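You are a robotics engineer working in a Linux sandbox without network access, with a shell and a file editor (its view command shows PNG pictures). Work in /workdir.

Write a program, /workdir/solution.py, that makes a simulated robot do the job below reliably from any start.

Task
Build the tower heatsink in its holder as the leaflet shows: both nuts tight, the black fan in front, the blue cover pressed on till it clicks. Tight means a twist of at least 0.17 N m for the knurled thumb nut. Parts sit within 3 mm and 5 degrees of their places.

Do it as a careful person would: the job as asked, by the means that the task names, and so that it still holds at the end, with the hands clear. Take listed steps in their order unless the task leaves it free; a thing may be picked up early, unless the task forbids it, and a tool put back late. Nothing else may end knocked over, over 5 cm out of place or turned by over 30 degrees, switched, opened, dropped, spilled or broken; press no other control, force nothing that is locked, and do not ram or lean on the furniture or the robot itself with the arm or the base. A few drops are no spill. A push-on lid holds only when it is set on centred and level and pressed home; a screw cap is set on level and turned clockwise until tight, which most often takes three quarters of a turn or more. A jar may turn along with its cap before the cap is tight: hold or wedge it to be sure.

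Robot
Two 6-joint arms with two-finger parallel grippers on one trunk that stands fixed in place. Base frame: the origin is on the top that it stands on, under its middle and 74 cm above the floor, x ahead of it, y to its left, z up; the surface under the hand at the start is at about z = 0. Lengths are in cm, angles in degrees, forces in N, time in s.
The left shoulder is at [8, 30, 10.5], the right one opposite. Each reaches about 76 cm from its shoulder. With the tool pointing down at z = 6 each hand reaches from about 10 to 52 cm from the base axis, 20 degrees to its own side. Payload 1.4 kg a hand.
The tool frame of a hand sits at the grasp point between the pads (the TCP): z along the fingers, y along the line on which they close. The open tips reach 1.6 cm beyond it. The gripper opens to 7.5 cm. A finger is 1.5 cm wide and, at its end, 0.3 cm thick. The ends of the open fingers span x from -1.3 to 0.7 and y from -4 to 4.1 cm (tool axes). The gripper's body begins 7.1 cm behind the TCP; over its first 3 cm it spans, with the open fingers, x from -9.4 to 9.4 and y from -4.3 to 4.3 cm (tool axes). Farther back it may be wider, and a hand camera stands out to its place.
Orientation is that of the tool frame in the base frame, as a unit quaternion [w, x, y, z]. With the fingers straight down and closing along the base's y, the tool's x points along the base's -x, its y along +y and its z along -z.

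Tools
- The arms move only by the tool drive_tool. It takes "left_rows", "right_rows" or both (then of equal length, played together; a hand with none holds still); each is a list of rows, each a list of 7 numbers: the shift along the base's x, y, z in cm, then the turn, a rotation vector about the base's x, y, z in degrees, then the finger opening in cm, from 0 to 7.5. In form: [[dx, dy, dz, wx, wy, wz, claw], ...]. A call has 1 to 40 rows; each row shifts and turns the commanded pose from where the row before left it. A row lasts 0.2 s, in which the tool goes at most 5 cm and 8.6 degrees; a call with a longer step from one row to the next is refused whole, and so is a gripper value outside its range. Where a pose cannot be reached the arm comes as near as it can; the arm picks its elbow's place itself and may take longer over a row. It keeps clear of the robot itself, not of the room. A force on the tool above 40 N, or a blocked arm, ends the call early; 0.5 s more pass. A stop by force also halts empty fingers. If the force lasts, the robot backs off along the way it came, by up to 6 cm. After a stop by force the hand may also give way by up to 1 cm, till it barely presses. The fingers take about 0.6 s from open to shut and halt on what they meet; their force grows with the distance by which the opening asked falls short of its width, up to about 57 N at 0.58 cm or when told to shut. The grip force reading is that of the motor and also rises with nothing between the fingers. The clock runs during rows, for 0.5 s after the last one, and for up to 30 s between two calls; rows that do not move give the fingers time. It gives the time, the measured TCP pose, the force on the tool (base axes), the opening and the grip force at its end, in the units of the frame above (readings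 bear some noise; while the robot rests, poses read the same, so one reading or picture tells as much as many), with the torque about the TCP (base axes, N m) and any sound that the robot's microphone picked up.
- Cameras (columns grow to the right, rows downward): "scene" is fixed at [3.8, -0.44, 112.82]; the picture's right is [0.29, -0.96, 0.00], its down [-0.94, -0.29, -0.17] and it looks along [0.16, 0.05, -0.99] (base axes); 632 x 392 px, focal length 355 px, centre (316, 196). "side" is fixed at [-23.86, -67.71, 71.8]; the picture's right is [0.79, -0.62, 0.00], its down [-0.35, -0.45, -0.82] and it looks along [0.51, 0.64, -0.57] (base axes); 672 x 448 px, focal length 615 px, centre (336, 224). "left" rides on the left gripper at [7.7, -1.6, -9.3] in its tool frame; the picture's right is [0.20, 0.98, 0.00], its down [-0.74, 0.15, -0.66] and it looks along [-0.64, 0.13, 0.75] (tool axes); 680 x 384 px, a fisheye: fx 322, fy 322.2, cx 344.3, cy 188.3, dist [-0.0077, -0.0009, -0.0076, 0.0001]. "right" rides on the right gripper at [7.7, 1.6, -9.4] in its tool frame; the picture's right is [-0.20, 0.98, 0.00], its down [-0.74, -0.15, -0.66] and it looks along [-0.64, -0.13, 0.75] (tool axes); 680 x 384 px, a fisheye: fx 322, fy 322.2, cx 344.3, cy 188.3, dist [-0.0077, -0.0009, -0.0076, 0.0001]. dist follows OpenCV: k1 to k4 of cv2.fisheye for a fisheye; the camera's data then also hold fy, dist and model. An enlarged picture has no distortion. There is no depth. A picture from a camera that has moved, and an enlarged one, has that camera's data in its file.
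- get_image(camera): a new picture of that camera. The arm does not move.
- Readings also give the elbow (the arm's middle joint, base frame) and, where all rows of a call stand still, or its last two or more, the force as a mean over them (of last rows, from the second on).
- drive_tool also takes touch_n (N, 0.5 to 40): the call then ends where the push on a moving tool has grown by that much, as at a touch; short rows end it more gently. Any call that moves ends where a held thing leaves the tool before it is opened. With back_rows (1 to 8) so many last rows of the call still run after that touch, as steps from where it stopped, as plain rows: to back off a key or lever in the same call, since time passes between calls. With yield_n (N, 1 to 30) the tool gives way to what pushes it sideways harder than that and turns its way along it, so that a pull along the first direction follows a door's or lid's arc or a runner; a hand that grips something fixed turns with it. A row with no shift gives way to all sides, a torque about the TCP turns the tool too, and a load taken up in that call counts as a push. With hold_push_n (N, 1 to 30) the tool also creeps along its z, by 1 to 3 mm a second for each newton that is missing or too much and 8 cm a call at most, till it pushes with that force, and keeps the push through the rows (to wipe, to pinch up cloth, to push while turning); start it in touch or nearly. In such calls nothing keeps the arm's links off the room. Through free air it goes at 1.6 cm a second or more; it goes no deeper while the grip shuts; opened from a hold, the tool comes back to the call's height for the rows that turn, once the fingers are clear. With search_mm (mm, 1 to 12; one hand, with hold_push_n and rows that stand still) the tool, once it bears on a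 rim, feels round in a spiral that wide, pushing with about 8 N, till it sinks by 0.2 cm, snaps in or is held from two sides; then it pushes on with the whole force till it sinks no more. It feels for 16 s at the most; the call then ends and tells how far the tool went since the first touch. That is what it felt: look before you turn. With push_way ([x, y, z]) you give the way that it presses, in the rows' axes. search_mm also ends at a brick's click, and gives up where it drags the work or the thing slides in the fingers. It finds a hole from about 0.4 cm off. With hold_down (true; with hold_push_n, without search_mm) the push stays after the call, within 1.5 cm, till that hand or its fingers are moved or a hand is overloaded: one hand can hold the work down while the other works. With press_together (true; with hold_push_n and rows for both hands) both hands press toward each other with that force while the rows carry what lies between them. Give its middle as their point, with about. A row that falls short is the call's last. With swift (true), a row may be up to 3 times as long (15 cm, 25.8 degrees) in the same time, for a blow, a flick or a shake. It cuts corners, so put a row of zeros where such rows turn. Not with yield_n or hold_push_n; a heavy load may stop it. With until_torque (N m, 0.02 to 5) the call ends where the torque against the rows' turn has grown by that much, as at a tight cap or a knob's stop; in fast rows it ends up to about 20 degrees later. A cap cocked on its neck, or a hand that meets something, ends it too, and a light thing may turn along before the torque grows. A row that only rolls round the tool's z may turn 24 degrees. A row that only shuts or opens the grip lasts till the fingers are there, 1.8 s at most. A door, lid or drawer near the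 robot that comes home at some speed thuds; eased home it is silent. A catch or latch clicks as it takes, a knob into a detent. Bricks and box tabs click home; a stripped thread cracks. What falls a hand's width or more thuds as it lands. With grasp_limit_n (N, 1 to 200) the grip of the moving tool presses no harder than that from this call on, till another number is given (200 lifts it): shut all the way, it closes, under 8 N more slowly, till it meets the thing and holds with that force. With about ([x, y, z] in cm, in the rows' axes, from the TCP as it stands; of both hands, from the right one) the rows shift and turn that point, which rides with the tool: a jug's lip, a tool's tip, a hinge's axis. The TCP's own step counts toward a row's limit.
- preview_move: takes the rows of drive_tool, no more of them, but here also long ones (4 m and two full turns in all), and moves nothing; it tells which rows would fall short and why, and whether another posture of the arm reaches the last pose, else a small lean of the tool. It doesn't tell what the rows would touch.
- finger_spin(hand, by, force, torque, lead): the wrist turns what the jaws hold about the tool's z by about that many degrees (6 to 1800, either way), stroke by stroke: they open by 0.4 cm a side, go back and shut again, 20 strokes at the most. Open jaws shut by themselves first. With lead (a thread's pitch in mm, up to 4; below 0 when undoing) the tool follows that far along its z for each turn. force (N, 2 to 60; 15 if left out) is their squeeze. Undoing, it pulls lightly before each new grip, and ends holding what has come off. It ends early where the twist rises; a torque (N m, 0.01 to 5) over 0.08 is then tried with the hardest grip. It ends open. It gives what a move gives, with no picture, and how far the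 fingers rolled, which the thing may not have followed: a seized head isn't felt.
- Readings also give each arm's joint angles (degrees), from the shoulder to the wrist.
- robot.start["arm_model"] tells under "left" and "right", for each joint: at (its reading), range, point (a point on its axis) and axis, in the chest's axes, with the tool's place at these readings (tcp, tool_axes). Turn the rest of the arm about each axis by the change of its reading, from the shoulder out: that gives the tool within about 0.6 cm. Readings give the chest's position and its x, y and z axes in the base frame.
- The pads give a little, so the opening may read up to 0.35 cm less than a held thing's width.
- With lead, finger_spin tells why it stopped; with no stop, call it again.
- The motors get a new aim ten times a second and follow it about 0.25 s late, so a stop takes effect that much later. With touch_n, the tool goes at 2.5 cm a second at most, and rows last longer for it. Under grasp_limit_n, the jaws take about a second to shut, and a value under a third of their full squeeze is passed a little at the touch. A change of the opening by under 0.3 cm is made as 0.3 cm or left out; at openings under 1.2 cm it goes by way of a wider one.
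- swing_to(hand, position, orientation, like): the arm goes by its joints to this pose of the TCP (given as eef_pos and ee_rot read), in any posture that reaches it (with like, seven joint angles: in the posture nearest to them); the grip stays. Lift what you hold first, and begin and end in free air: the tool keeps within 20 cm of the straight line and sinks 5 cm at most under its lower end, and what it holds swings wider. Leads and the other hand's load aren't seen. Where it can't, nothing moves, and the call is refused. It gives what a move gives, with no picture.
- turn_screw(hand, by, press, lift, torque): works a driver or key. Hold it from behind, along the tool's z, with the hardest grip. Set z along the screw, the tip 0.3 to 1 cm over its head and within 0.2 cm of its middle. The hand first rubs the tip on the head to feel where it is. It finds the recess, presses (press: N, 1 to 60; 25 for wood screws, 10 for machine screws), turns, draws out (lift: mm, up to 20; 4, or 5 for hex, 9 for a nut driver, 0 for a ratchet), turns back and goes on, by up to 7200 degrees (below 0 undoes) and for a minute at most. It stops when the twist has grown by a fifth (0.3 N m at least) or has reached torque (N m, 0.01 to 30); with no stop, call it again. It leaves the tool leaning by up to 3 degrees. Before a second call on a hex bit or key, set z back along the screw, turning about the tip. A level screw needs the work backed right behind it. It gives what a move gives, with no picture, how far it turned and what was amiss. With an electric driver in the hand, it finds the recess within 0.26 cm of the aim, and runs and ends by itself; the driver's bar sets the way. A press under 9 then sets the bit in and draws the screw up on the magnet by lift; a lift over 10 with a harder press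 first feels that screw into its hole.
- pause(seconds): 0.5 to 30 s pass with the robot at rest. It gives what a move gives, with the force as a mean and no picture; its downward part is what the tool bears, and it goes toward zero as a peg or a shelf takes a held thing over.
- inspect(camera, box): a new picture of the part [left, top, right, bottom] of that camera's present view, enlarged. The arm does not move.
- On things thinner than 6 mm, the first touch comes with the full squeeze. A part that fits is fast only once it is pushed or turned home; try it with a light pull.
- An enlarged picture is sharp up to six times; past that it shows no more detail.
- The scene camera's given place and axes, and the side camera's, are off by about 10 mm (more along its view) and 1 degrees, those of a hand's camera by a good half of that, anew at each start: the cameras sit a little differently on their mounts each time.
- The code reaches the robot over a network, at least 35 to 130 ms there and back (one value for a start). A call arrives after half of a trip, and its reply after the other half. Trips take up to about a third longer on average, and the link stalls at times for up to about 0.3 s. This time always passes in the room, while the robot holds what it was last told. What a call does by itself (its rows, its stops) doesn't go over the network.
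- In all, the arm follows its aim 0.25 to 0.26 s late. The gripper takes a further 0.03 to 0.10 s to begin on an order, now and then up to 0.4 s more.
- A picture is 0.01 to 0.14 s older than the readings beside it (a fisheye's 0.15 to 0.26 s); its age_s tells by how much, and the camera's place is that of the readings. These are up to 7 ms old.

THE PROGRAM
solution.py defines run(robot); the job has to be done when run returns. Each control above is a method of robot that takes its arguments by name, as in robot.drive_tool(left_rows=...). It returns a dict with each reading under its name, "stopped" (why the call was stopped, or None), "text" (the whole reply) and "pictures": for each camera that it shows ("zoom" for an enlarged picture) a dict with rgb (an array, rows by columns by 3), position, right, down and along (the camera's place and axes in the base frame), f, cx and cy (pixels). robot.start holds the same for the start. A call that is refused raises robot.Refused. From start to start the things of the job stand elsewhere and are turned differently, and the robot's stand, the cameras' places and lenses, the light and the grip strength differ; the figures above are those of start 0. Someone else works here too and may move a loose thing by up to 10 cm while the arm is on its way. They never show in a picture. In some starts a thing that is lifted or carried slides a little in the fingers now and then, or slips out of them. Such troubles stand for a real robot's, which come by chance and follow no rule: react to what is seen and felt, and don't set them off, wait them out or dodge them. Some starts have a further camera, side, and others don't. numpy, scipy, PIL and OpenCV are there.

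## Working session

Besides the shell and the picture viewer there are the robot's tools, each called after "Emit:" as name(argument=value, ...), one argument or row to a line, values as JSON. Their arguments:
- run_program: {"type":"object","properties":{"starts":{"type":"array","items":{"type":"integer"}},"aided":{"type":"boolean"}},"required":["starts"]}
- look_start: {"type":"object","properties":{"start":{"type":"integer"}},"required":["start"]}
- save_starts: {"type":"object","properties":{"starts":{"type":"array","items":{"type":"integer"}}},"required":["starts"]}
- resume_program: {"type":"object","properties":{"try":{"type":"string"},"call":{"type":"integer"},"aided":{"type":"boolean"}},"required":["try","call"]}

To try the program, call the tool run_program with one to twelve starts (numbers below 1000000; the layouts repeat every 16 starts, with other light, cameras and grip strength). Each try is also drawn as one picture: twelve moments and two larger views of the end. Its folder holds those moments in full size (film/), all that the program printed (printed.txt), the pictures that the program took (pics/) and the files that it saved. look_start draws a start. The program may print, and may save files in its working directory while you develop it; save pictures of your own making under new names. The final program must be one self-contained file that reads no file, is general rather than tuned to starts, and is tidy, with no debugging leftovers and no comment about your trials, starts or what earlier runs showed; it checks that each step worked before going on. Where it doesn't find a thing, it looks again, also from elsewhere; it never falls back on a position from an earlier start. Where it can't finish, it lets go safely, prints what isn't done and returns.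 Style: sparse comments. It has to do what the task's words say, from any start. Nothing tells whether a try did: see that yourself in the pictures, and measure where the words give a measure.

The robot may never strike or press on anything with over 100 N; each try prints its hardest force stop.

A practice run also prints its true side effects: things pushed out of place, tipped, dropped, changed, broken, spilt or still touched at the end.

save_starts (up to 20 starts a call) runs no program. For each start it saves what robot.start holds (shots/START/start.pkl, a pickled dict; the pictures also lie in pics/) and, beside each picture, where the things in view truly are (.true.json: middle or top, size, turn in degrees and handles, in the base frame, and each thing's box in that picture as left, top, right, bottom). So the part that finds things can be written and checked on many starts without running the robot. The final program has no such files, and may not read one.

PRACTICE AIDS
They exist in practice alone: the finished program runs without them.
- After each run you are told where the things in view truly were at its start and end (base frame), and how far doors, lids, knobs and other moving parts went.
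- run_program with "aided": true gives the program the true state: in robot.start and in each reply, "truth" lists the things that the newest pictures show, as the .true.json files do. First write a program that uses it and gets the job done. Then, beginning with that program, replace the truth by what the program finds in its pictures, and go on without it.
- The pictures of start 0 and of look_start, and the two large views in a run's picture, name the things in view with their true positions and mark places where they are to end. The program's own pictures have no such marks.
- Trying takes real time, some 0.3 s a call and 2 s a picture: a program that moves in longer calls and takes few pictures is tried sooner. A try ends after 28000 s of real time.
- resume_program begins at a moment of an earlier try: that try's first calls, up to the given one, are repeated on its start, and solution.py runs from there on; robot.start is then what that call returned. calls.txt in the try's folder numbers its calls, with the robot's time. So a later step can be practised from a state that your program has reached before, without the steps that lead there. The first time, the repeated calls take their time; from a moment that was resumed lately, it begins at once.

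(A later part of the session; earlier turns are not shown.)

```bash
cd /workdir && cat src/f_arm.py src/g_find.py
```

```text
# ---------------------------------------------------------------- an arm

class Trouble(Exception):
    """A step can't go on as planned."""


class Dropped(Trouble):
    """The held part has left the fingers."""


# How far an arm may be off its readings: joint zeros, sag, foot, tool, and a part that holds only nearby.
ERRORS = np.r_[2, 1.5, 1.5, 3, 3, 3, 0.7, 0.7, 0.7, 2.5, 2.5, 0.15, 0.5, 0.7, 1.5,
               0.1, 0.1, 0.1, 0.15, 0.15, 0.15, 0.06, 0.06, 0.06, 0.15, 0.15, 0.15]
NEARBY = slice(21, 27)
MOUNT = (0.45, 0.45, 0.9, 0.4, 0.4, 0.4)
JITTER = spread((0.03, 0.03, 0.03, 0.1, 0.1, 0.1))
OPEN, ROOM = 7.5, 3.0


class Arm:
    """Moves a hand in the room's frame, and learns from its camera how the readings differ from the truth."""

    def __init__(self, robot, side, obstacles):
        self.robot, self.side, self.obstacles = robot, side, obstacles
        self.chain = Chain(robot.start, side)
        self.errors, self.doubt = np.zeros(len(ERRORS)), np.diag(ERRORS ** 2)
        self.claw, self.other = OPEN, None
        self.held = self.grasp = self.grip = self.first_grip = None
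        self.take_in(robot.start)
        self.learnt_at = self.aim = self.q
        self.mount = self.told_mount = inv(self.read) @ View(robot.start["pictures"][side]).told

    def take_in(self, reply):
        w, *v = reply[self.side + "_ee_rot"]
        self.read = pose(reply[self.side + "_eef_pos"], Rotation.from_quat([*v, w]).as_rotvec(degrees=True))
        self.q = self.chain.solve(self.read[None], np.array(reply[self.side + "_joint angles"])[JOINTS])[0][0]
        self.opening = reply[self.side + "_opening"]
        self.torque = np.array(reply[self.side + "_ft_torque"])
        self.force = np.array(reply.get(self.side + "_mean force", reply[self.side + "_wrist_force"]))

    # -------- the model

    def model(self, q):
        """True tool poses for motor angles, their slopes against the errors, and the joints' places."""
        T, points, axes = self.chain.forward(q + self.errors[:6])
        n, tcp, R = len(T), T[:, None, :3, 3], T[:, :3, :3]
        joints = np.concatenate([np.radians(np.cross(axes, tcp - points)), axes], 2).swapaxes(1, 2)
        weight = (np.cross(carry(T, [(-3, 0, -9)]) - points, -Z) * axes).sum(2) / [1, 30, 30, 15, 1, 1]
        foot, tool = np.tile(np.eye(6), (n, 1, 1)), np.zeros((n, 6, 6))
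        foot[:, :3, 3:] = np.radians(np.cross(np.eye(3), tcp - points[:, :1])).swapaxes(1, 2)
        tool[:, :3, :3] = tool[:, 3:, 3:] = R
        slopes = np.concatenate([joints, (joints * weight[:, None])[:, :, 1:4], foot, tool,
                                 np.broadcast_to(np.eye(6), (n, 6, 6))], 2)
        return nudge(T, slopes[:, :, 6:] @ self.errors[6:]), slopes, points + self.errors[9:12]

    @property
    def T(self):
        return self.model(self.q)[0][0]

    @property
    def load(self):
        return self.T @ self.grip

    def solve(self, T, seed=None):
        """Motor angles for true poses, and the degrees they keep from their limits (below 0: out of reach)."""
        T = np.reshape(T, (-1, 4, 4))
        q = self.chain.guess(T) if seed is None else np.broadcast_to(seed, (len(T), 6))
        for _ in range(3):
            rest = self.model(q)[1][:, :, 6:] @ self.errors[6:]
            q, reached = self.chain.solve(nudge(T, -rest), q + self.errors[:6])
            q = q - self.errors[:6]
        return q, np.where(reached, self.chain.room(q), -99)

    # -------- the camera

    def fit_mount(self):
        """Finds where the camera truly sits, from the fingers at two openings."""
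        camera, shots = Body(None, self.mount, spread(MOUNT, self.mount)), []
        for opening in (OPEN, 2.5):
            self.jaws(opening)
            view = View(self.robot.get_image(camera=self.side)["pictures"][self.side], camera)
            shots.append(([view], Body(make_fingers(round(self.opening, 2)), np.eye(4))))
            self.told_mount = inv(self.read) @ view.told
        self.jaws(OPEN)
        share = fit_widely(*shots[0], camera, reach=0.5)
        camera.expect(camera.T, camera.rest + spread((0.05, 0.05, 0.05, 0.1, 0.1, 0.1)))
        fit(*shots[1][:1], [shots[1][1]], 0.15)
        if min(share, agreement(*shots[1])) < 0.55:
            return False
        self.mount = camera.T
        return True

    def camera(self):
        fade = np.exp(-norm(self.q - self.learnt_at) / 40)
        self.learnt_at = self.q
        self.errors[NEARBY] *= fade
        self.doubt[NEARBY] *= fade
        self.doubt[:, NEARBY] *= fade
        self.doubt[NEARBY, NEARBY] += np.diag(ERRORS[NEARBY] ** 2) * (1 - fade ** 2)
        (T,), (slopes,), _ = self.model(self.q)
        A = lever(T[:3, :3] @ self.mount[:3, 3])
        self.slopes = A @ slopes
        return Body(None, T @ self.mount, self.slopes @ self.doubt @ self.slopes.T + A @ JITTER @ A.T)

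    def learn(self, camera):
        gain = self.doubt @ self.slopes.T @ np.linalg.inv(camera.doubt)
        self.errors += gain @ gap(camera.T, camera.prior)
        self.doubt -= gain @ (camera.doubt - camera.rest) @ gain.T

    def look(self):
        view = View(self.robot.get_image(camera=self.side)["pictures"][self.side])
        self.q = self.chain.solve((view.told @ inv(self.told_mount))[None], self.q)[0][0]
        view.camera, view.screens = self.camera(), [(make_fingers(round(self.opening, 1)), inv(self.mount))]
        return [view]

    def zoom(self, views, points):
        """Adds an enlarged view of the points."""
        wide = views[0]
        u = np.clip(wide.project(points), 0, wide.size)
        half = np.clip(np.ptp(u, axis=0).max() / 2 + 12, 70, wide.size[1] / 2)
        middle = np.clip((u.min(0) + u.max(0)) / 2, half, wide.size - half)
        box = [int(v) for v in (*(middle - half), *(middle + half))]
        views.append(View(self.robot.inspect(camera=self.side, box=box)["pictures"]["zoom"], wide.camera))
        views[-1].screens = wide.screens

    # -------- keeping clear

    def balls(self, q, opening=None):
        T, _, points = self.model(q)
        balls = hand_balls(round(self.opening if opening is None else opening, 1), round(self.mount[1, 3], 1))
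        if self.held:
            balls = np.vstack([balls, carry(self.grip, self.held.shape.skin) @ np.eye(3, 4)])
        links = [points[:, k] + share * (points[:, k + 1] - points[:, k])
                 for k, shares in ((3, (1,)), (2, (1, 0.75, 0.5, 0.25)), (1, (1, 0.75, 0.5))) for share in shares]
        radii = np.r_[balls[:, 3], 4.5, 4.5, 5, 6, 6, 5, 5, 5]
        return np.concatenate([carry(T, balls[:, :3]), np.stack(links, 1)], 1), radii

    def clearance(self, q, opening=None, spare=(), other=True):
        """For each posture, the distance of the arm and its load from all else, up to 3 cm."""
        P, radii = self.balls(q, opening)
        gaps = [norm(P[:, :-8] - P[:, k, None]) - radii[:-8] - radii[k] for k in (-3, -2, -1)]
        P, radii = P[:, :-2], radii[:-2]
        for body in self.obstacles():
            if body is not self.held and body not in spare:
                distance = body.shape.distance(carry(inv(body.T), P).reshape(-1, 3), np.tile(radii + 3, len(P)))
                gaps.append(distance.reshape(len(P), -1) - radii)
        if other:
            (centres,), sizes = self.other.balls(self.other.q)
            keep = (sizes > 0) | (np.arange(len(sizes)) % 6 == 0)
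            gaps += [norm(P - centre) - radii - size - 1 for centre, size in zip(centres[keep], sizes[keep])
                     if norm(P[:, 0] - centre).min() < 25 or size > 4]
        return np.minimum(np.min([g.min(1) for g in gaps], 0), 3)

    def between(self, a, b, pace):
        """Postures from a to b, at most pace cm and twice as many degrees apart."""
        steps = np.diff(self.chain.forward(np.linspace(a, b, 9))[0], axis=0)
        length = max(norm(steps[:, :3, 3]).max(), np.degrees(norm(steps[:, :3, :3]).max()) / 2)
        return np.linspace(a, b, int(8 * length / pace) + 2)[1:]

    def route(self, goal, widening=0.25):
        """Postures on a free way to the goal; near its ends the way may be as tight as they are."""
        ends = np.array([self.q, goal])
        places, slack = self.model(ends)[0], np.minimum(self.clearance(ends), 2.5)

        def clear(q):
            away = [gap(self.model(q)[0], T) for T in places]
            need = np.min([s - 0.3 - 0.2 * s + widening * (norm(d[:, :3]) + norm(d[:, 3:]) / 6)
                           for s, d in zip(slack, away)], 0)
            return self.clearance(q) > np.minimum(need, 2.5)

        if clear(self.between(*ends, 2)).all():
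            return [goal]
        chance = np.random.default_rng(0)
        lifts = [(0, -a, -b, -c, 0, 0) for a, b, c in ((5, 3, 0), (10, 8, 0), (15, 15, 10), (25, 10, 10), (30, -15, 15))]
        shifts = [(0, 0, 2), (0, 0, 5), (0, 0, 9), (0, 0, 14), *lattice((-3, 3), (-3, 3), (0.5, 3), 3)]
        nodes = [self.solve([pose(shift) @ T for shift in shifts], q)[0] for T, q in zip(places, ends)]
        nodes += [q + lifts for q in np.linspace(*ends, 3)]
        for count in (60, 300):
            nodes.append(ends[0] + chance.choice([0, 0.5, 1], (count, 1)) * (goal - ends[0]) + lifts[1]
                         + chance.normal(size=(count, 6)) * chance.uniform(4, 28, (count, 1)))
            q = np.vstack(nodes)
            q = q[(self.chain.room(q) > ROOM) & (q[:, 2] < 150)]
            q = np.vstack([ends, q[clear(q)]]) if len(q) else ends
            cost, checked = norm((q[:, None] - q) * [1.5, 1.5, 1, 0.6, 0.5, 0.4]) + 5, set()
            for _ in range(250):
                length, before = dijkstra(cost, indices=1, return_predecessors=True)
                if np.isinf(length[0]):
                    break
                path = [0]
                while path[-1] != 1:
                    path.append(before[path[-1]])
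                for edge in zip(path, path[1:]):
                    if edge not in checked and not clear(self.between(*q[list(edge)], 2)).all():
                        cost[edge] = cost[edge[::-1]] = 0
                        break
                    checked.add(edge)
                else:
                    return q[path[1:]]
        if widening > 0.03:
            return self.route(goal, widening / 3)
        raise Trouble(f"the {self.side} arm finds no free way")

    # -------- moving

    def drive(self, steps, claws=None, **options):
        """Plays steps of the commanded pose; tells why they were stopped, if they were."""
        rows = np.c_[steps, np.broadcast_to(self.claw if claws is None else claws, len(steps))].tolist()
        for k in range(0, len(rows), 40):
            self.reply = self.robot.drive_tool(**{self.side + "_rows": rows[k:k + 40]}, **options)
            self.claw = rows[k:k + 40][-1][6]
            self.take_in(self.reply)
            if self.held and self.opening < self.grasp.width - 1:
                self.aim = self.q
                raise Dropped(f"the {self.held.name} slipped out of the fingers")
            if self.reply["stopped"]:
                return self.reply["stopped"]
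        return None

    def follow(self, q, claws=None, **options):
        T = self.chain.forward(np.vstack([self.aim, q, q[-1], q[-1]]))[0]
        claws = None if claws is None else np.r_[claws, claws[-1], claws[-1]]
        stopped = self.drive(gap(T[1:], T[:-1]).round(6), claws, **options)
        self.aim = self.q if stopped else q[-1]
        return stopped

    def swing(self, goal):
        stops = np.vstack([self.aim, *self.route(goal)])
        pace = 2.5 if self.held else 3.8
        if self.follow(np.vstack([self.between(a, b, pace) for a, b in zip(stops, stops[1:])])):
            raise Trouble(f"the {self.side} arm met something on its way")

    def go(self, T, within=0.15):
        (q,), (room,) = self.solve(T)
        if room < 0.5:
            raise Trouble(f"the {self.side} arm can't reach its goal")
        self.swing(q)
        self.settle(T, within)

    def line(self, T, pace=1.0, **options):
        now = self.model(self.aim)[0][0]
        way = gap(T, now)
        count = int(max(norm(way[:3]), norm(way[3:]) / 3) / pace) + 1
        q, room = self.solve(nudge(now, np.linspace(0, way, count + 1)[1:]), self.q)
        if room.min() < -5:
            raise Trouble(f"the {self.side} arm can't reach its goal")
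        return self.follow(q, **options)

    def settle(self, T, within=0.1, tries=5):
        """The arm comes to rest a little off its aim, by chance, so small misses are mended only in part."""
        if norm(gap(T, self.model(self.aim)[0][0])) > 0.03:
            self.line(T)
        for _ in range(tries):
            miss = gap(T, self.T) * [1, 1, 0.6, 0.12, 0.12, 0.12]
            size = max(norm(miss[:3]), norm(miss[3:]))
            if size < within:
                return
            self.aim = self.aim + np.clip(2.5 * size, 0.4, 0.9) * (self.q - self.aim)
            self.line(T)

    def jaws(self, opening, **options):
        self.drive(np.zeros((2, 6)), opening, **options)

# ---------------------------------------------------------------- finding things

# Colours as (log red/green, log blue/green).
HUES = dict(grey=(-0.03, 0), yellow=(0, -0.5), brown=(0.24, -0.35), copper=(0.5, -0.45), blue=(-0.5, 0.6))


class Kind:
    """How a thing looks: its shape, its colour, points that show this colour, and the turn after which it repeats."""

    def __init__(self, shape, colour, patch, period, count=1, least=0.5):
        self.shape, self.colour, self.period, self.count, self.least = SHAPES[shape], colour, period, count, least
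        self.patch = patch = patch.reshape(-1, 3)
        self.yaws = np.arange(0, period, 8) if period > 0 else np.arange(period, 1 - period, 3)
        low, high = self.shape.low - [0.5, 0.5, 0], self.shape.high + [0.5, 0.5, 0]
        ring = lattice((low[0], high[0]), (low[1], high[1]), (0, patch[:, 2].max()), 7)
        ring = ring[((ring == low) | (ring == high))[:, :2].any(1)]
        self.ring = ring[self.shape.distance(ring, 9) < 1.5]


FAN_BODY = lattice((-1.5, 0.4), (-3.5, 3.5), (0.5, 7.5), 4)
KINDS = {
    "holder": Kind("holder", "yellow", lattice((-5.5, 7), (-6.5, 6.5), PLATE, 7), -12),
    "leaflet": Kind("leaflet", "white", lattice(0, (-20, 20), (1, 18), 8) @ [X, Y, (0.5, 0, 1)], -6, least=0.35),
    "carton": Kind("carton", "gold", lattice((-16, 16), (-8, 8), 9, 7), -3, 2, least=0.15),
    "rack": Kind("rack", "black", lattice((-5.6, 5.6), (-4.7, 4.7), RACK_PLATE, 7), -12, least=0.42),
    "cover": Kind("cover", "blue", lattice((-2, 2), (-3.2, 3.2), 1.4), 180),
    "base": Kind("base", "copper", lattice((-2.3, 2.3), (-1.4, 1.4), 1.0), 180),
    "nut": Kind("nut", "gold", lattice((-0.6, 0.6), (-0.6, 0.6), NUT_H, 4), 1, 2),
    "pack": Kind("pack", "grey", lattice((-2.2, 2.2), (-3.6, 3.6), PACK_H, 6), 180, 4),
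    "bar": Kind("bar", "grey", lattice((-4.8, 4.8), (-1, 1), 0.9, 6), 180),
    "black fan": Kind("fan", "black", FAN_BODY, 360, least=0.42),
    "white fan": Kind("fan", "white", FAN_BODY, 360),
    "pipe": Kind("pipe", "copper", lattice(0, 0, (4.5, 11), 12)[:, None] + [LEG_Y * Y, -LEG_Y * Y], -3, 0),
}


def chroma(rgb):
    logs = np.log(cv2.GaussianBlur(rgb.astype(np.float32), (0, 0), 1) + 10)
    return logs[..., ::2] - logs[..., 1:2]


def table_hue(view):
    values = view.sample(chroma(view.rgb), view.project(lattice((10, 45), (-35, 35), 0, 60)))
    counts, a, b = np.histogram2d(*values.T, 30, [(-2, 1), (-2, 1)])
    i, j = np.unravel_index(counts.argmax(), counts.shape)
    return np.median(values[norm(values - (a[i], b[j])) < 0.25], 0)


def paint(view, colour, table):
    """For each pixel, whether it has the colour."""
    if not view.paints:
        nearest = norm(chroma(view.rgb)[:, :, None] - np.float32([table, *HUES.values()])).argmin(2)
        maps = {name: nearest == k for k, name in enumerate(("table", *HUES))}
        green = view.rgb[..., 1]
        level = np.median(green[maps["table"]]) if maps["table"].mean() > 0.03 else 130
        maps["black"] = (maps["grey"] | (green < 0.22 * level)) & (green < 0.55 * level)
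        maps["white"] = maps["grey"] & (green > 0.6 * level)
        maps["copper"] |= maps["brown"]
        maps["gold"] = maps["yellow"] | maps["copper"]
        view.paints = {name: (m & view.rgb.any(2)).astype(np.float32) for name, m in maps.items()}
    return view.paints[colour]


def from_above(views, low, high, grain=0.11):
    """Joins views from one camera into one that looks straight down on a part of the table."""
    eye = views[0].camera.T[:3, 3]
    x, y = np.meshgrid(*(np.arange(b - grain / 2, a, -grain) for a, b in zip(low, high)), indexing="ij")
    rgb, best = np.zeros(x.shape + (3,), np.float32), np.zeros(x.shape)
    for view in views:
        u = view.project(np.dstack([x, y, 0 * x]))
        inside, colours = view.inside(u, 1), view.sample(view.rgb, u).astype(np.float32)
        shared = inside & (best > 0)
        if shared.sum() > 500:
            colours *= np.median((rgb[shared] + 1) / (colours[shared] + 1), 0)
        merit = inside * (np.minimum(u, view.size - u).min(-1) + 1) * view.f[0] ** 4
        rgb[merit > best] = colours[merit > best]
        best = np.maximum(best, merit)
    cy, cx = (np.array(high) - eye[:2]) / grain
    return View(dict(rgb=np.clip(rgb, 0, 255).astype(np.uint8), position=eye, right=-Y, down=-X, along=-Z,
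                     f=eye[2] / grain, cx=cx, cy=cy))


def showing(view, P, others):
    """Which of these points the view shows."""
    eye, seen = view.camera.T[:3, 3], view.inside(view.project(P))
    for shape, T in [(b.shape, b.T) for b in others] + [(s, view.camera.T @ T) for s, T in view.screens]:
        seen &= ~shape.hides(carry(inv(T), eye), carry(inv(T), P))
    return seen


def likeness(view, kind, T, shifts, table, blur=1, others=()):
    """How well colour and edges match a thing at pose T, for each shift."""
    body, colours = Body(kind.shape, T), paint(view, kind.colour, table)
    trace = Trace(view, body, others)
    patch, ring = carry(T, kind.patch), carry(T, kind.ring)
    eye = carry(inv(T), view.camera.T[:3, 3])
    ring = ring[showing(view, ring, others) & ~kind.shape.hides(eye, eye + 1.5 * (kind.ring - eye), 0.15)]
    patch = patch[showing(view, patch, others)]
    if min(len(trace.P), len(patch), len(ring)) < 6:
        return np.zeros(len(shifts)), np.zeros(len(shifts))
    inner, outer = (view.sample(colours, view.project(P + shifts[:, None])).mean(1) for P in (patch, ring))
    some = slice(None, None, len(trace.P) // 120 + 1)
    c = view.contrast(view.project(trace.world[some] + shifts[:, None]), trace.normal[some], blur)
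    return inner - outer, (c ** 2 / (c ** 2 + 20 ** 2)) @ trace.weight[some] / trace.weight[some].sum()


def disc(radius, step):
    span = np.arange(-(radius // step), radius // step + 1) * step
    return np.array([(a, b, 0) for a in span for b in span if a * a + b * b <= radius ** 2])


def hunt(view, kind, T, radius, table, yaws=None, others=()):
    """Bodies that stand within radius of T and match the picture, with their scores; the best first."""
    pixels = view.pixels(T[:3, 3])
    step = max(2.5 / pixels, radius / 11)
    shifts, blur = disc(radius, step), int(np.clip(0.5 * step * pixels, 1, 6))
    yaws = kind.yaws if yaws is None else np.array(yaws)
    scores = np.array([sum(likeness(view, kind, T @ flat(0, 0, 0, yaw), shifts, table, blur, others)) for yaw in yaws])
    found, best = [], scores.max()
    while len(found) < 4 and scores.max() > max(0.5, best - 0.25):
        k, i = np.unravel_index(scores.argmax(), scores.shape)
        scores[np.ix_(abs(wrap(yaws - yaws[k], max(kind.period, 180))) < 20, norm(shifts - shifts[i]) < 1 + step)] = 0
        found.append(Body(kind.shape, pose(shifts[i]) @ T @ flat(0, 0, 0, yaws[k]), ON_TABLE))
    doubt, view.camera.doubt = view.camera.doubt, None
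    for body in found:
        fit([view], [body], 1.5 * step + 0.15, others)
        colour = likeness(view, kind, body.T, np.zeros((1, 3)), table, 1, others)[0][0]
        body.score = np.sqrt(max(colour, 0) * agreement([view], body, others))
    view.camera.doubt = doubt
    return sorted(found, key=lambda b: -b.score)


def search(view, kind, low, high, table, known=(), count=1):
    """The best matches of a kind between two corners of the table, apart from the things already known."""
    middle, size = kind.patch.mean(0), np.sort(np.ptp(kind.patch, axis=0))[1:]
    x, y = np.meshgrid(*(np.arange(a, b, 0.3) for a, b in zip(low, high)), indexing="ij")
    P = np.dstack([x, y, 0 * x + middle[2]])
    colours = view.sample(paint(view, kind.colour, table), view.project(P))
    eye = view.camera.T[:3, 3]
    for body in known:
        rays = eye + 1.3 * (P[colours > 0] - eye)
        colours[colours > 0] *= ~body.shape.hides(carry(inv(body.T), eye), carry(inv(body.T), rays), 0.3)
    core, rim = (cv2.GaussianBlur(colours, (0, 0), k * np.sqrt(size.prod())) for k in (0.85, 2.5))
    heat, found = core - rim, []
    for _ in range(count + 9):
        at = np.unravel_index(heat.argmax(), heat.shape)
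        if heat[at] < 0.1 or sum(b.score > kind.least + 0.15 for b in found) >= count:
            break
        heat[np.hypot(x - x[at], y - y[at]) < 0.35 * size.max() + 1.2] = 0
        T = flat(x[at] - middle[0] * (kind.period < 0), y[at])
        found += hunt(view, kind, T, 0.35 * size.max() + 1.2, table, others=known)[:1]
        found.sort(key=lambda b: -b.score)
        found = [b for k, b in enumerate(found) if not any(overlap(b, c) for c in [*found[:k], *known])]
    return [b for b in found[:count] if b.score > kind.least]


def overlap(a, b):
    return any((p.shape.distance(carry(inv(p.T) @ q.T, 0.8 * q.shape.skin + [0, 0, 0.05]), 1) < 0).any()
               for p, q in ((a, b), (b, a)))
```

```bash
cd /workdir && cat src/h_bench.py src/i_hands.py
```

```text
# ---------------------------------------------------------------- the bench and what stands on it

PARKED = np.array([-90, -10, 100, 76, 90, 0.0])
BENCH = (3, -70), (74, 58)
FIXTURES = ("holder", "leaflet", "carton", "rack")
SEEN_FROM_AFAR = spread((0.6, 0.6, 0, 0, 0, 2))


def make_robot_stand():
    s = Shape(2.0)
    s.rod((0, 0, 0), (0, 0, 3.3), 5.3)
    s.rod((0, 0, 3), (0, 0, 8), 3.8)
    s.rod((0, 0, 5), (-16, 0, 58), 2.6)
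    for side in SIDES:
        s.box((2.3, 9.5), (side * 20, side * 40), (0, 1.2))
        s.rod((6, side * 30, 0), (6, side * 30, 14), 5.5)
    return s.done()


class Bench:
    """Knows where things are, and finds them again."""

    def __init__(self, robot):
        self.robot = robot
        self.top = Body(make_block((-60, 90), (-90, 90), (-9, -0.5)), np.eye(4))
        self.things, self.built, self.walls = [], [], [self.top]
        self.stand = Body(make_robot_stand(), np.eye(4))
        self.arms = self.left, self.right = [Arm(robot, side, self.obstacles) for side in ("left", "right")]
        self.left.other, self.right.other = self.right, self.left
        self.scene_fix, self.table = np.eye(4), None

    def obstacles(self):
        return [*self.things, *self.built, *self.walls, self.stand]

    def named(self, name):
        return [b for b in self.things if b.name == name]

    def add(self, name, body, doubt=SEEN_FROM_AFAR):
        body.name = name
        body.expect(body.T, doubt)
        self.things.append(body)
        return body

    def park(self, arm):
        if norm(arm.q - PARKED) > 10:
            arm.swing(PARKED)

    def overview(self, low=BENCH[0], high=BENCH[1]):
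        wide = View(self.robot.get_image(camera="scene")["pictures"]["scene"])
        views = [wide]
        spans = [np.linspace(a, b, 2 * int((b - a) / 45 + 1) + 1)[1::2] for a, b in zip(low, high)]
        for x, y in itertools.product(*spans):
            middle = carry(inv(self.scene_fix), (x, y, 0))
            half = np.minimum(wide.pixels(middle) * 26 * wide.size / wide.size[1], wide.size / 2)
            u = np.clip(wide.project(middle), half, wide.size - half)
            box = [int(v) for v in (*(u - half), *(u + half))]
            views.append(View(self.robot.inspect(camera="scene", box=box)["pictures"]["zoom"]))
        view = from_above(views, np.subtract(low, 6), np.add(high, 6))
        view.camera.expect(self.scene_fix @ view.told)
        return view

    def survey(self):
        for arm in self.arms:
            arm.line(tool_at(arm.T[:3, 3] + [-1, 0, 8], yaw_of(arm.T @ tool_at((0, 0, 0))), 22), 2)
            folded = np.r_[arm.q[0], PARKED[1:]]
            if arm.follow(np.vstack([arm.between(arm.aim, folded, 3.8), arm.between(folded, PARKED, 3.8)])):
                raise Trouble(f"the {arm.side} arm can't get out of the view")
        view = self.overview()
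        self.table = table_hue(view)
        for name, kind in KINDS.items():
            for body in search(view, kind, *BENCH, self.table, self.things, kind.count) if kind.count else ():
                self.add(name, body, ON_TABLE)
        if not (self.named("holder") and self.named("rack")):
            raise Trouble("the holder or the rack isn't in sight")
        view.camera.expect(view.told, spread((0.3, 0.3, 2, 0.7, 0.7, 0.1)))
        fit([view], self.things, 0.5)
        self.scene_fix = view.camera.T @ inv(view.told)
        for body in self.things:
            body.expect(body.T, SEEN_FROM_AFAR)
        (self.holder,) = self.named("holder")
        self.holder.expect(self.holder.T)
        self.things.remove(self.holder)
        self.built.append(self.holder)
        back = flat(self.holder.T[0, 3], 0)
        self.walls += [Body(make_block(x, (-90, 90), z), back) for x, z in (((34.5, 60), (0, 90)), ((19, 60), (39, 90)))]
        for rack in self.named("rack"):
            for x in (-RACK_PITCH, 0, RACK_PITCH):
                self.add("pipe", Body(SHAPES["pipe"], rack.T @ pose((x, 0, RACK_PLATE))))

    def viewpoints(self, arm, target, distance, yaws, pitches, lowest=15):
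        """Tool poses from which the arm's camera looks at a point, with their postures and how free these are."""
        bearing = np.degrees(np.arctan2(*(target - arm.chain.points[0])[1::-1]))
        T = np.array([tool_at(target, bearing + yaw, pitch) for yaw in yaws for pitch in pitches])
        T = T @ pose(-arm.mount[:3, 3] - distance * arm.mount[:3, 2])
        T[:, 2, 3] = np.maximum(T[:, 2, 3], lowest)
        q, room = arm.solve(T)
        free = np.minimum(arm.clearance(q), room / 2)
        return T[free > 2.5], q[free > 2.5]

    def calibrate(self, arm):
        """Teaches an arm its errors from views of the holder that differ as much as they can."""
        mounted, good, target = arm.fit_mount(), 0, carry(self.holder.T, (0, 0, 1))
        q = np.vstack([self.viewpoints(arm, target, far, range(-60, 61, 15), range(-15, 40, 10))[1] for far in (22, 30)])
        apart = np.full(len(q), np.inf)
        for k in range(min(len(q), 10)):
            goal = q[apart.argmax() if k else norm(q - q.mean(0)).argmin()]
            apart = np.minimum(apart, norm(q - goal))
            arm.swing(goal)
            mounted = mounted or arm.fit_mount()
            good += mounted and self.fix(arm, arm.look()) > 0.3
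            if good == 5:
                return
        if good < 3:
            raise Trouble(f"the {arm.side} camera doesn't make out the holder")

    def fix(self, arm, views):
        """Places a hand's camera by the holder and what is built in it; returns the agreement."""
        camera = views[0].camera
        A = lever(self.holder.T[:3, 3] - camera.T[:3, 3])[:3]
        blur = np.sqrt(np.trace(A @ camera.doubt @ A.T))
        if blur > 0.45:
            found = hunt(views[0], KINDS["holder"], self.holder.T, 2 * blur + 1, self.table)
            if not found:
                snap('nofix', views, self.built)
                return 0.0
            camera.T = self.holder.T @ inv(found[0].T) @ camera.T
            fit(views, self.built, 1.0, self.things)
        fit(views, self.built, 0.3, self.things)
        share = agreement(views, self.holder, self.built + self.things)
        note('fix', arm.side, blur, share, gap(camera.T, camera.prior))
        snap('fix', views, self.built)
        if share > 0.3:
            arm.learn(camera)
            self.stand.T = pose([*self.right.errors[9:11], 0])
        return share

    def around(self, body, reach=22):
        return [b for b in self.things + self.built if b is not body and norm(b.T[:3, 3] - body.T[:3, 3]) < reach]

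    def study(self, arm, body):
        """Measures a loose thing from where the hand stands; tells whether it is there."""
        views, kind, others = arm.look(), KINDS[body.name], self.around(body)
        for radius, yaws in ((1.6, (-8, 0, 8)[kind.period == 1:]), (11, None))[:1 + bool(kind.count)]:
            found = hunt(views[0], kind, body.T, radius, self.table, yaws, others)
            found = [b for b in found if b.score > 0.5 and not any(overlap(b, c) for c in others if kind.count)]
            note('study', body.name, radius, *[x for b in found for x in (b.score, gap(b.T, body.T))])
            if found:
                break
        else:
            snap('lost', views, [body], others)
            return False
        T = found[0].T
        if kind.period == 1:
            T[:3, :3] = body.T[:3, :3]
        if norm(gap(T, body.T) * [1, 1, 1, 0, 0, 0.2]) > 2:
            body.expect(T, ON_TABLE)
        body.T = T
        fit(views, [body], 0.3, others)
        arm.learn(views[0].camera)
        body.expect(arm.T @ arm.mount @ inv(views[0].camera.T) @ body.T, body.doubt)
        snap('study', views, [body], others)
        body.expect(flat(*body.T[:2, 3], body.prior[2, 3], yaw_of(body.T)), SEEN_FROM_AFAR)
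        return True

# ---------------------------------------------------------------- taking and setting down

FIRM, SLID = (0.12, 0.07, 0.12, 0.6, 0.8, 0.7), (0.3, 0.12, 0.3, 2, 5, 2)
# How far a part may move in its place.
PLAY = {"base": (0.04, 0.04, 0.01, 0.1, 0.1, 0.6), "pipe": (0.03, 0.03, 0.02, 0.5, 0.8, 0.4),
        "bar": (0.06, 0.06, 0.02, 0.3, 0.2, 0.8), "nut": (0.06, 0.06, 0.05, 1, 1, 1),
        "pack": (0.08, 0.08, 0.04, 0.3, 0.3, 0.7), "black fan": (0.1, 0.1, 0.05, 0.5, 0.5, 1),
        "white fan": (0.1, 0.1, 0.05, 0.5, 0.5, 1), "cover": (0.1, 0.1, 0.1, 1, 1, 1)}


class Grasp:
    """Where the finger tips go in a part's frame, how wide the part is there, and how the fingers come to it."""

    def __init__(self, tips, yaw, pitch, width, opening, come, merit=0.0):
        T = tool_at((0, 0, 0), yaw, pitch)
        corners = carry(T, [(FINGER[0, k], 0, TIP) for k in (1, 2)])
        self.T = pose(tips - np.r_[corners[:, :2].mean(0), corners[:, 2].min()]) @ T
        self.before = pose(come) @ self.T
        self.width, self.opening, self.merit = width, opening, merit


def leaning(tips, yaw, pitches, width, opening, come):
    """Grasps that differ in pitch, the better ones first."""
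    return [Grasp(tips, yaw, pitch, width, opening, come, -0.04 * k) for k, pitch in enumerate(pitches)]


ANY_PITCH = (20, 10, 30, 0, 40, -10, -20)
CARRYING = {
    "base": leaning((0, 0, 0.2), 0, ANY_PITCH, 3.58, 5.4, 2.5 * Z),
    "bar": leaning((0, 0, 0.2), 0, ANY_PITCH, 2.8, 4.6, 2.6 * Z),
    "nut": leaning((0, 0, 0.2), 0, ANY_PITCH, 2 * NUT_R, 3.8, 2.2 * Z),
    "pack": leaning((0, 0, 0.3), 90, ANY_PITCH, 5.2, 7, 2.7 * Z),
    "cover": leaning((0, 0, 0.2), 90, ANY_PITCH, 4.8, 6.6, 2.3 * Z),
}
CARRYING["black fan"] = CARRYING["white fan"] = [
    g for yaw in (90, -90) for g in leaning((-0.6, 0, 5.6), yaw, ANY_PITCH, 2.51, 4.4, 3.5 * Z)]


def turns_of(body):
    period = KINDS[body.name].period
    return [flat(0, 0, 0, yaw) for yaw in np.arange(0, 360, 20 if period == 1 else period if period > 0 else 360)]


class Hands(Bench):
    def freedom(self, arm, body, places, grasps):
        """For each place of a body and each grasp: above 0 where the arm can come to it and lift it."""
        T, before = (np.reshape([[place @ getattr(g, key) for g in grasps] for place in places], (-1, 4, 4))
                     for key in ("T", "before"))
        q, room = arm.solve(T)
        free = np.minimum(room - ROOM, 12) / 12
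        for poses in (T, before, raised(T, 5)):
            ok = free > 0
            if ok.any():
                q[ok], room = arm.solve(poses[ok], q[ok])
                clear = arm.clearance(q[ok], max(g.opening for g in grasps), [body, self.top], other=False)
                free[ok] = np.min([free[ok], (room - ROOM) / 12, clear - 0.25], 0)
        free = free.reshape(len(places), -1)
        return np.where(free > 0, np.maximum(free + [g.merit for g in grasps], 0.01), 0)

    def options(self, arm, body, grasps):
        """Ways to take a body where it stands, as (freedom, arm, grasp, pose of the body); the best first."""
        places = [body.T @ turn for turn in turns_of(body)]
        free = self.freedom(arm, body, places, grasps)
        return sorted(((free[i, k], arm, grasps[k], places[i]) for i, k in np.argwhere(free)), key=lambda o: -o[0])

    def spots(self, body):
        """Free places on the table, the handier ones first."""
        P = lattice((14, 44), (-36, 24), 0.3, 21)
        size = norm(body.shape.frame[:, :2]).max()
        room = np.min([b.shape.distance(carry(inv(b.T), P), 12) for b in self.obstacles()
                       if b not in (body, self.top)], 0) - size
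        order = np.argsort(norm(P - (24, -2, 0)) - 4 * np.minimum(room, 4))
        return P[order][room[order] > 1.2] * [1, 1, 0]

    def relay(self, body, arm, grasps):
        """Moves a body to where the arm can take it with one of the grasps."""
        ways = [o for a in self.arms for o in self.options(a, body, CARRYING[body.name])[:3]]
        spots = self.spots(body)
        for _, carrier, grasp, place in sorted(ways, key=lambda o: -o[0]):
            best = 0, None
            for some in np.array_split(spots[:96], 12):
                places = np.array([flat(*p, yaw) for p in some for yaw in range(0, 360, 30)])
                free = self.freedom(carrier, body, places, [grasp])[:, 0]
                places, free = places[free > 0], free[free > 0]
                if len(places):
                    turns = turns_of(body)[::3 if body.name == "nut" else 1]
                    then = np.max([self.freedom(arm, body, places @ turn, grasps).max(1) for turn in turns], 0)
                    merit = np.minimum(then, free + 0.2)
                    best = max(best, (merit.max(), places[merit.argmax()]), key=lambda b: b[0])
                if best[0] > 0.6:
                    break
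            if best[0] > 0:
                note('relay', body.name, carrier.side, best[0], best[1][:2, 3], yaw_of(best[1]))
                if self.pick(carrier, body, grasp, place):
                    self.set_down(carrier, best[1])
                return
        raise Trouble(f"no hand can take the {body.name}")

    def set_down(self, arm, T):
        arm.go(raised(T, 2.5) @ inv(arm.grip), 0.3)
        self.lower(arm, T, beyond=1.0, within=0.8)
        body = self.let_go(arm)
        self.add(body.name, body).expect(flat(*body.T[:2, 3], 0, yaw_of(body.T)), SEEN_FROM_AFAR)
        self.study(arm, body)

    def fetch(self, body, arm, grasps):
        for _ in range(6):
            ways = self.options(arm, body, grasps)
            if not ways:
                self.relay(body, arm, grasps)
            elif self.pick(arm, body, *ways[0][2:]):
                return
        raise Trouble(f"the {body.name} can't be taken")

    def back_off(self, arm, T):
        """A pose behind T from which the camera has a wider view of what the hand would hold at T."""
        back = -(T @ arm.mount)[:3, 2]
        poses = np.array([pose(a * back + b * Z) @ T for a, b in ((7, 3), (5, 4), (3, 5), (2, 3), (0, 3), (0, 0))])
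        q, room = arm.solve(poses)
        return poses[np.minimum(np.minimum(arm.clearance(q), room - ROOM), 2).argmax()]

    def pick(self, arm, body, grasp, place):
        """Tells whether the body hangs in the fingers."""
        body.expect(place, body.doubt)
        self.park(arm.other)
        arm.jaws(grasp.opening)
        for step in range(4):
            place = body.T
            arm.go(place @ grasp.before if step else self.back_off(arm, place @ grasp.before), 0.2 if step else 1)
            if not self.study(arm, body) or self.freedom(arm, body, [body.T], [grasp]).max() == 0:
                return False
            if step and norm(gap(body.T, place)[:3]) < 0.5:
                break
        T = body.T @ grasp.T
        arm.settle(body.T @ grasp.before, 0.15)
        arm.line(T, 0.5, touch_n=12)
        arm.settle(T, 0.2, 2)
        note('grasp miss', gap(T, arm.T))
        arm.jaws(0)
        note('width', arm.opening, grasp.width)
        if not -0.6 < arm.opening - grasp.width < 0.25:
            arm.jaws(grasp.opening)
            arm.line(body.T @ grasp.before)
            return False
        arm.held, arm.grasp, arm.grip = body, grasp, inv(arm.T) @ body.T
        arm.grip[1, 3] = inv(grasp.T)[1, 3]
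        arm.first_grip = arm.grip
        self.things.remove(body)
        arm.line(raised(T, 5), 0.8)
        self.check_grip(arm, arm.look())
        return True

    def check_grip(self, arm, views):
        """Measures how the held body sits in the fingers."""
        body, camera, others = arm.held, views[0].camera, self.around(arm.held)
        tool = camera.T @ inv(arm.mount)
        doubt, camera.doubt = camera.doubt, None
        body.expect(tool @ arm.first_grip, spread(FIRM, tool) * (4 if body.name == "pipe" else 1))
        fit(views, [body], 0.2, others)
        firm, arm.grip = agreement(views, body, others), inv(tool) @ body.T
        body.expect(raised(tool @ arm.first_grip, -0.3), spread(SLID, tool) + spread((0, 0, 0.7, 0, 0, 0)))
        slid = fit_widely(views, body, body, others)
        note('grip', body.name, firm, gap(arm.grip, arm.first_grip), slid, gap(inv(tool) @ body.T, arm.first_grip))
        if slid > max(firm + 0.08, 0.3):
            note('SLID')
            arm.grip = arm.first_grip = inv(tool) @ body.T
        camera.doubt, body.T = doubt, tool @ arm.grip
        snap('grip', views, [body], others)
        for view in views:
            view.screens = [*view.screens[:1], (body.shape, inv(camera.T) @ body.T)]

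    def sight(self, arm, focus):
        views = arm.look()
        arm.zoom(views, focus)
        self.check_grip(arm, views)
        return self.fix(arm, views)

    def bring_watcher(self, arm, target):
        T, q = self.viewpoints(arm.other, target, 24, range(-45, 46, 15), range(-10, 31, 10))
        aim = (T @ arm.other.mount)[:, :3, 2]
        note('watchers', len(q))
        arm.other.jaws(OPEN)
        arm.other.swing(q[norm(aim - unit([0, -1, -0.8])).argmin()])

    def watch(self, arm, focus):
        """Measures with the other hand's camera where the held body is."""
        views, body = arm.other.look(), arm.held
        arm.other.zoom(views, focus)
        body.expect(arm.load, spread((0.3, 0.3, 0.2, 1, 1, 1)))
        wide = views[0].camera
        for view in views:
            view.screens = [*view.screens, (make_fingers(round(arm.opening, 1)), inv(wide.T) @ arm.T)]
        self.things.append(body)
        self.fix(arm.other, views)
        self.things.remove(body)
        fit(views, [*self.built, body], 0.4, self.things)
        share = agreement(views, body, self.built)
        note('watch', share, gap(body.T, body.prior), np.sqrt(np.diag(body.rest)))
        snap('watch', views, [*self.built, body])
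        arm.grip = inv(arm.T) @ body.T
        return share

    def align(self, arm, goal, height, focus, within=0.1):
        """Brings the held body over its goal, by sight; goal gives a pose by the newest measures."""
        for _ in range(3):
            arm.settle(raised(goal(), height) @ inv(arm.grip), within, 3)
            share = self.watch(arm, focus) if "fan" in arm.held.name else self.sight(arm, focus)
            miss = gap(raised(goal(), height), arm.load)
            note('align', share, miss, truly(self, arm.held))
            if max(norm(miss[:2]), norm(miss[3:]) / 8) < within + 0.15:
                break

    def feed(self, arm, goal, mouth, focus):
        """Feels the held body past the rim that it meets at the height mouth over its goal."""
        for _ in range(4):
            self.align(arm, goal, mouth + 0.5, focus)
            T, shift = goal(), np.array([0, 0, mouth - 0.5])
            arm.settle(raised(T, mouth + 0.25) @ inv(arm.grip), 0.07, 4)
            for k in range(9):
                arm.line(pose(shift) @ T @ inv(arm.grip), 0.15)
                miss = gap(arm.load, T)
                note('feed', shift, miss - [0, 0, mouth, 0, 0, 0], arm.force)
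                if miss[2] < mouth - 0.22:
                    return
                probe = 0.07 * np.sqrt(k) * np.array([np.cos(2.4 * k), np.sin(2.4 * k)])
                shift[:2] = np.clip(shift[:2] + probe - miss[:2], -0.6, 0.6)
            arm.line(raised(T, mouth + 0.5) @ inv(arm.grip), 0.3)
        raise Trouble(f"the {arm.held.name} doesn't go in")

    def lower(self, arm, T, force=8, beyond=0.4, within=0.3):
        """Lowers the held body till it bears on its place."""
        for k in range(5):
            stopped = arm.line(raised(T, -beyond) @ inv(arm.grip), 0.3, touch_n=force + 2 * k)
            miss = gap(arm.load, T)
            note('lower', bool(stopped), miss, arm.force)
            if miss[2] < within:
                return
            arm.line(raised(T, miss[2] + 0.3) @ inv(arm.grip), 0.3)
            self.check_grip(arm, arm.look())
            arm.settle(raised(T, gap(arm.load, T)[2]) @ inv(arm.grip), 0.07, 2)
        raise Trouble(f"the {arm.held.name} sticks on its way down")

    def let_go(self, arm):
        body, grasp = arm.held, arm.grasp
        body.expect(arm.load)
        arm.jaws(grasp.opening)
        arm.held = None
        arm.line(body.T @ grasp.before @ inv(grasp.T) @ inv(body.T) @ arm.T, 0.8)
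        return body

    def seated(self, arm, body, T):
        """Looks how far a part that was let go in the holder is from its place."""
        views = arm.look()
        arm.zoom(views, body.corners())
        self.built.append(body)
        body.expect(T, spread((0.2, 0.2, 0.3, 2, 2, 2)))
        fit(views, self.built, 0.3, self.things)
        share, miss = agreement(views, body, self.built), gap(body.T, T)
        note('seated', body.name, share, miss, truly(self, body))
        snap('seated', views, self.built)
        body.expect(T, spread(PLAY[body.name]))
```

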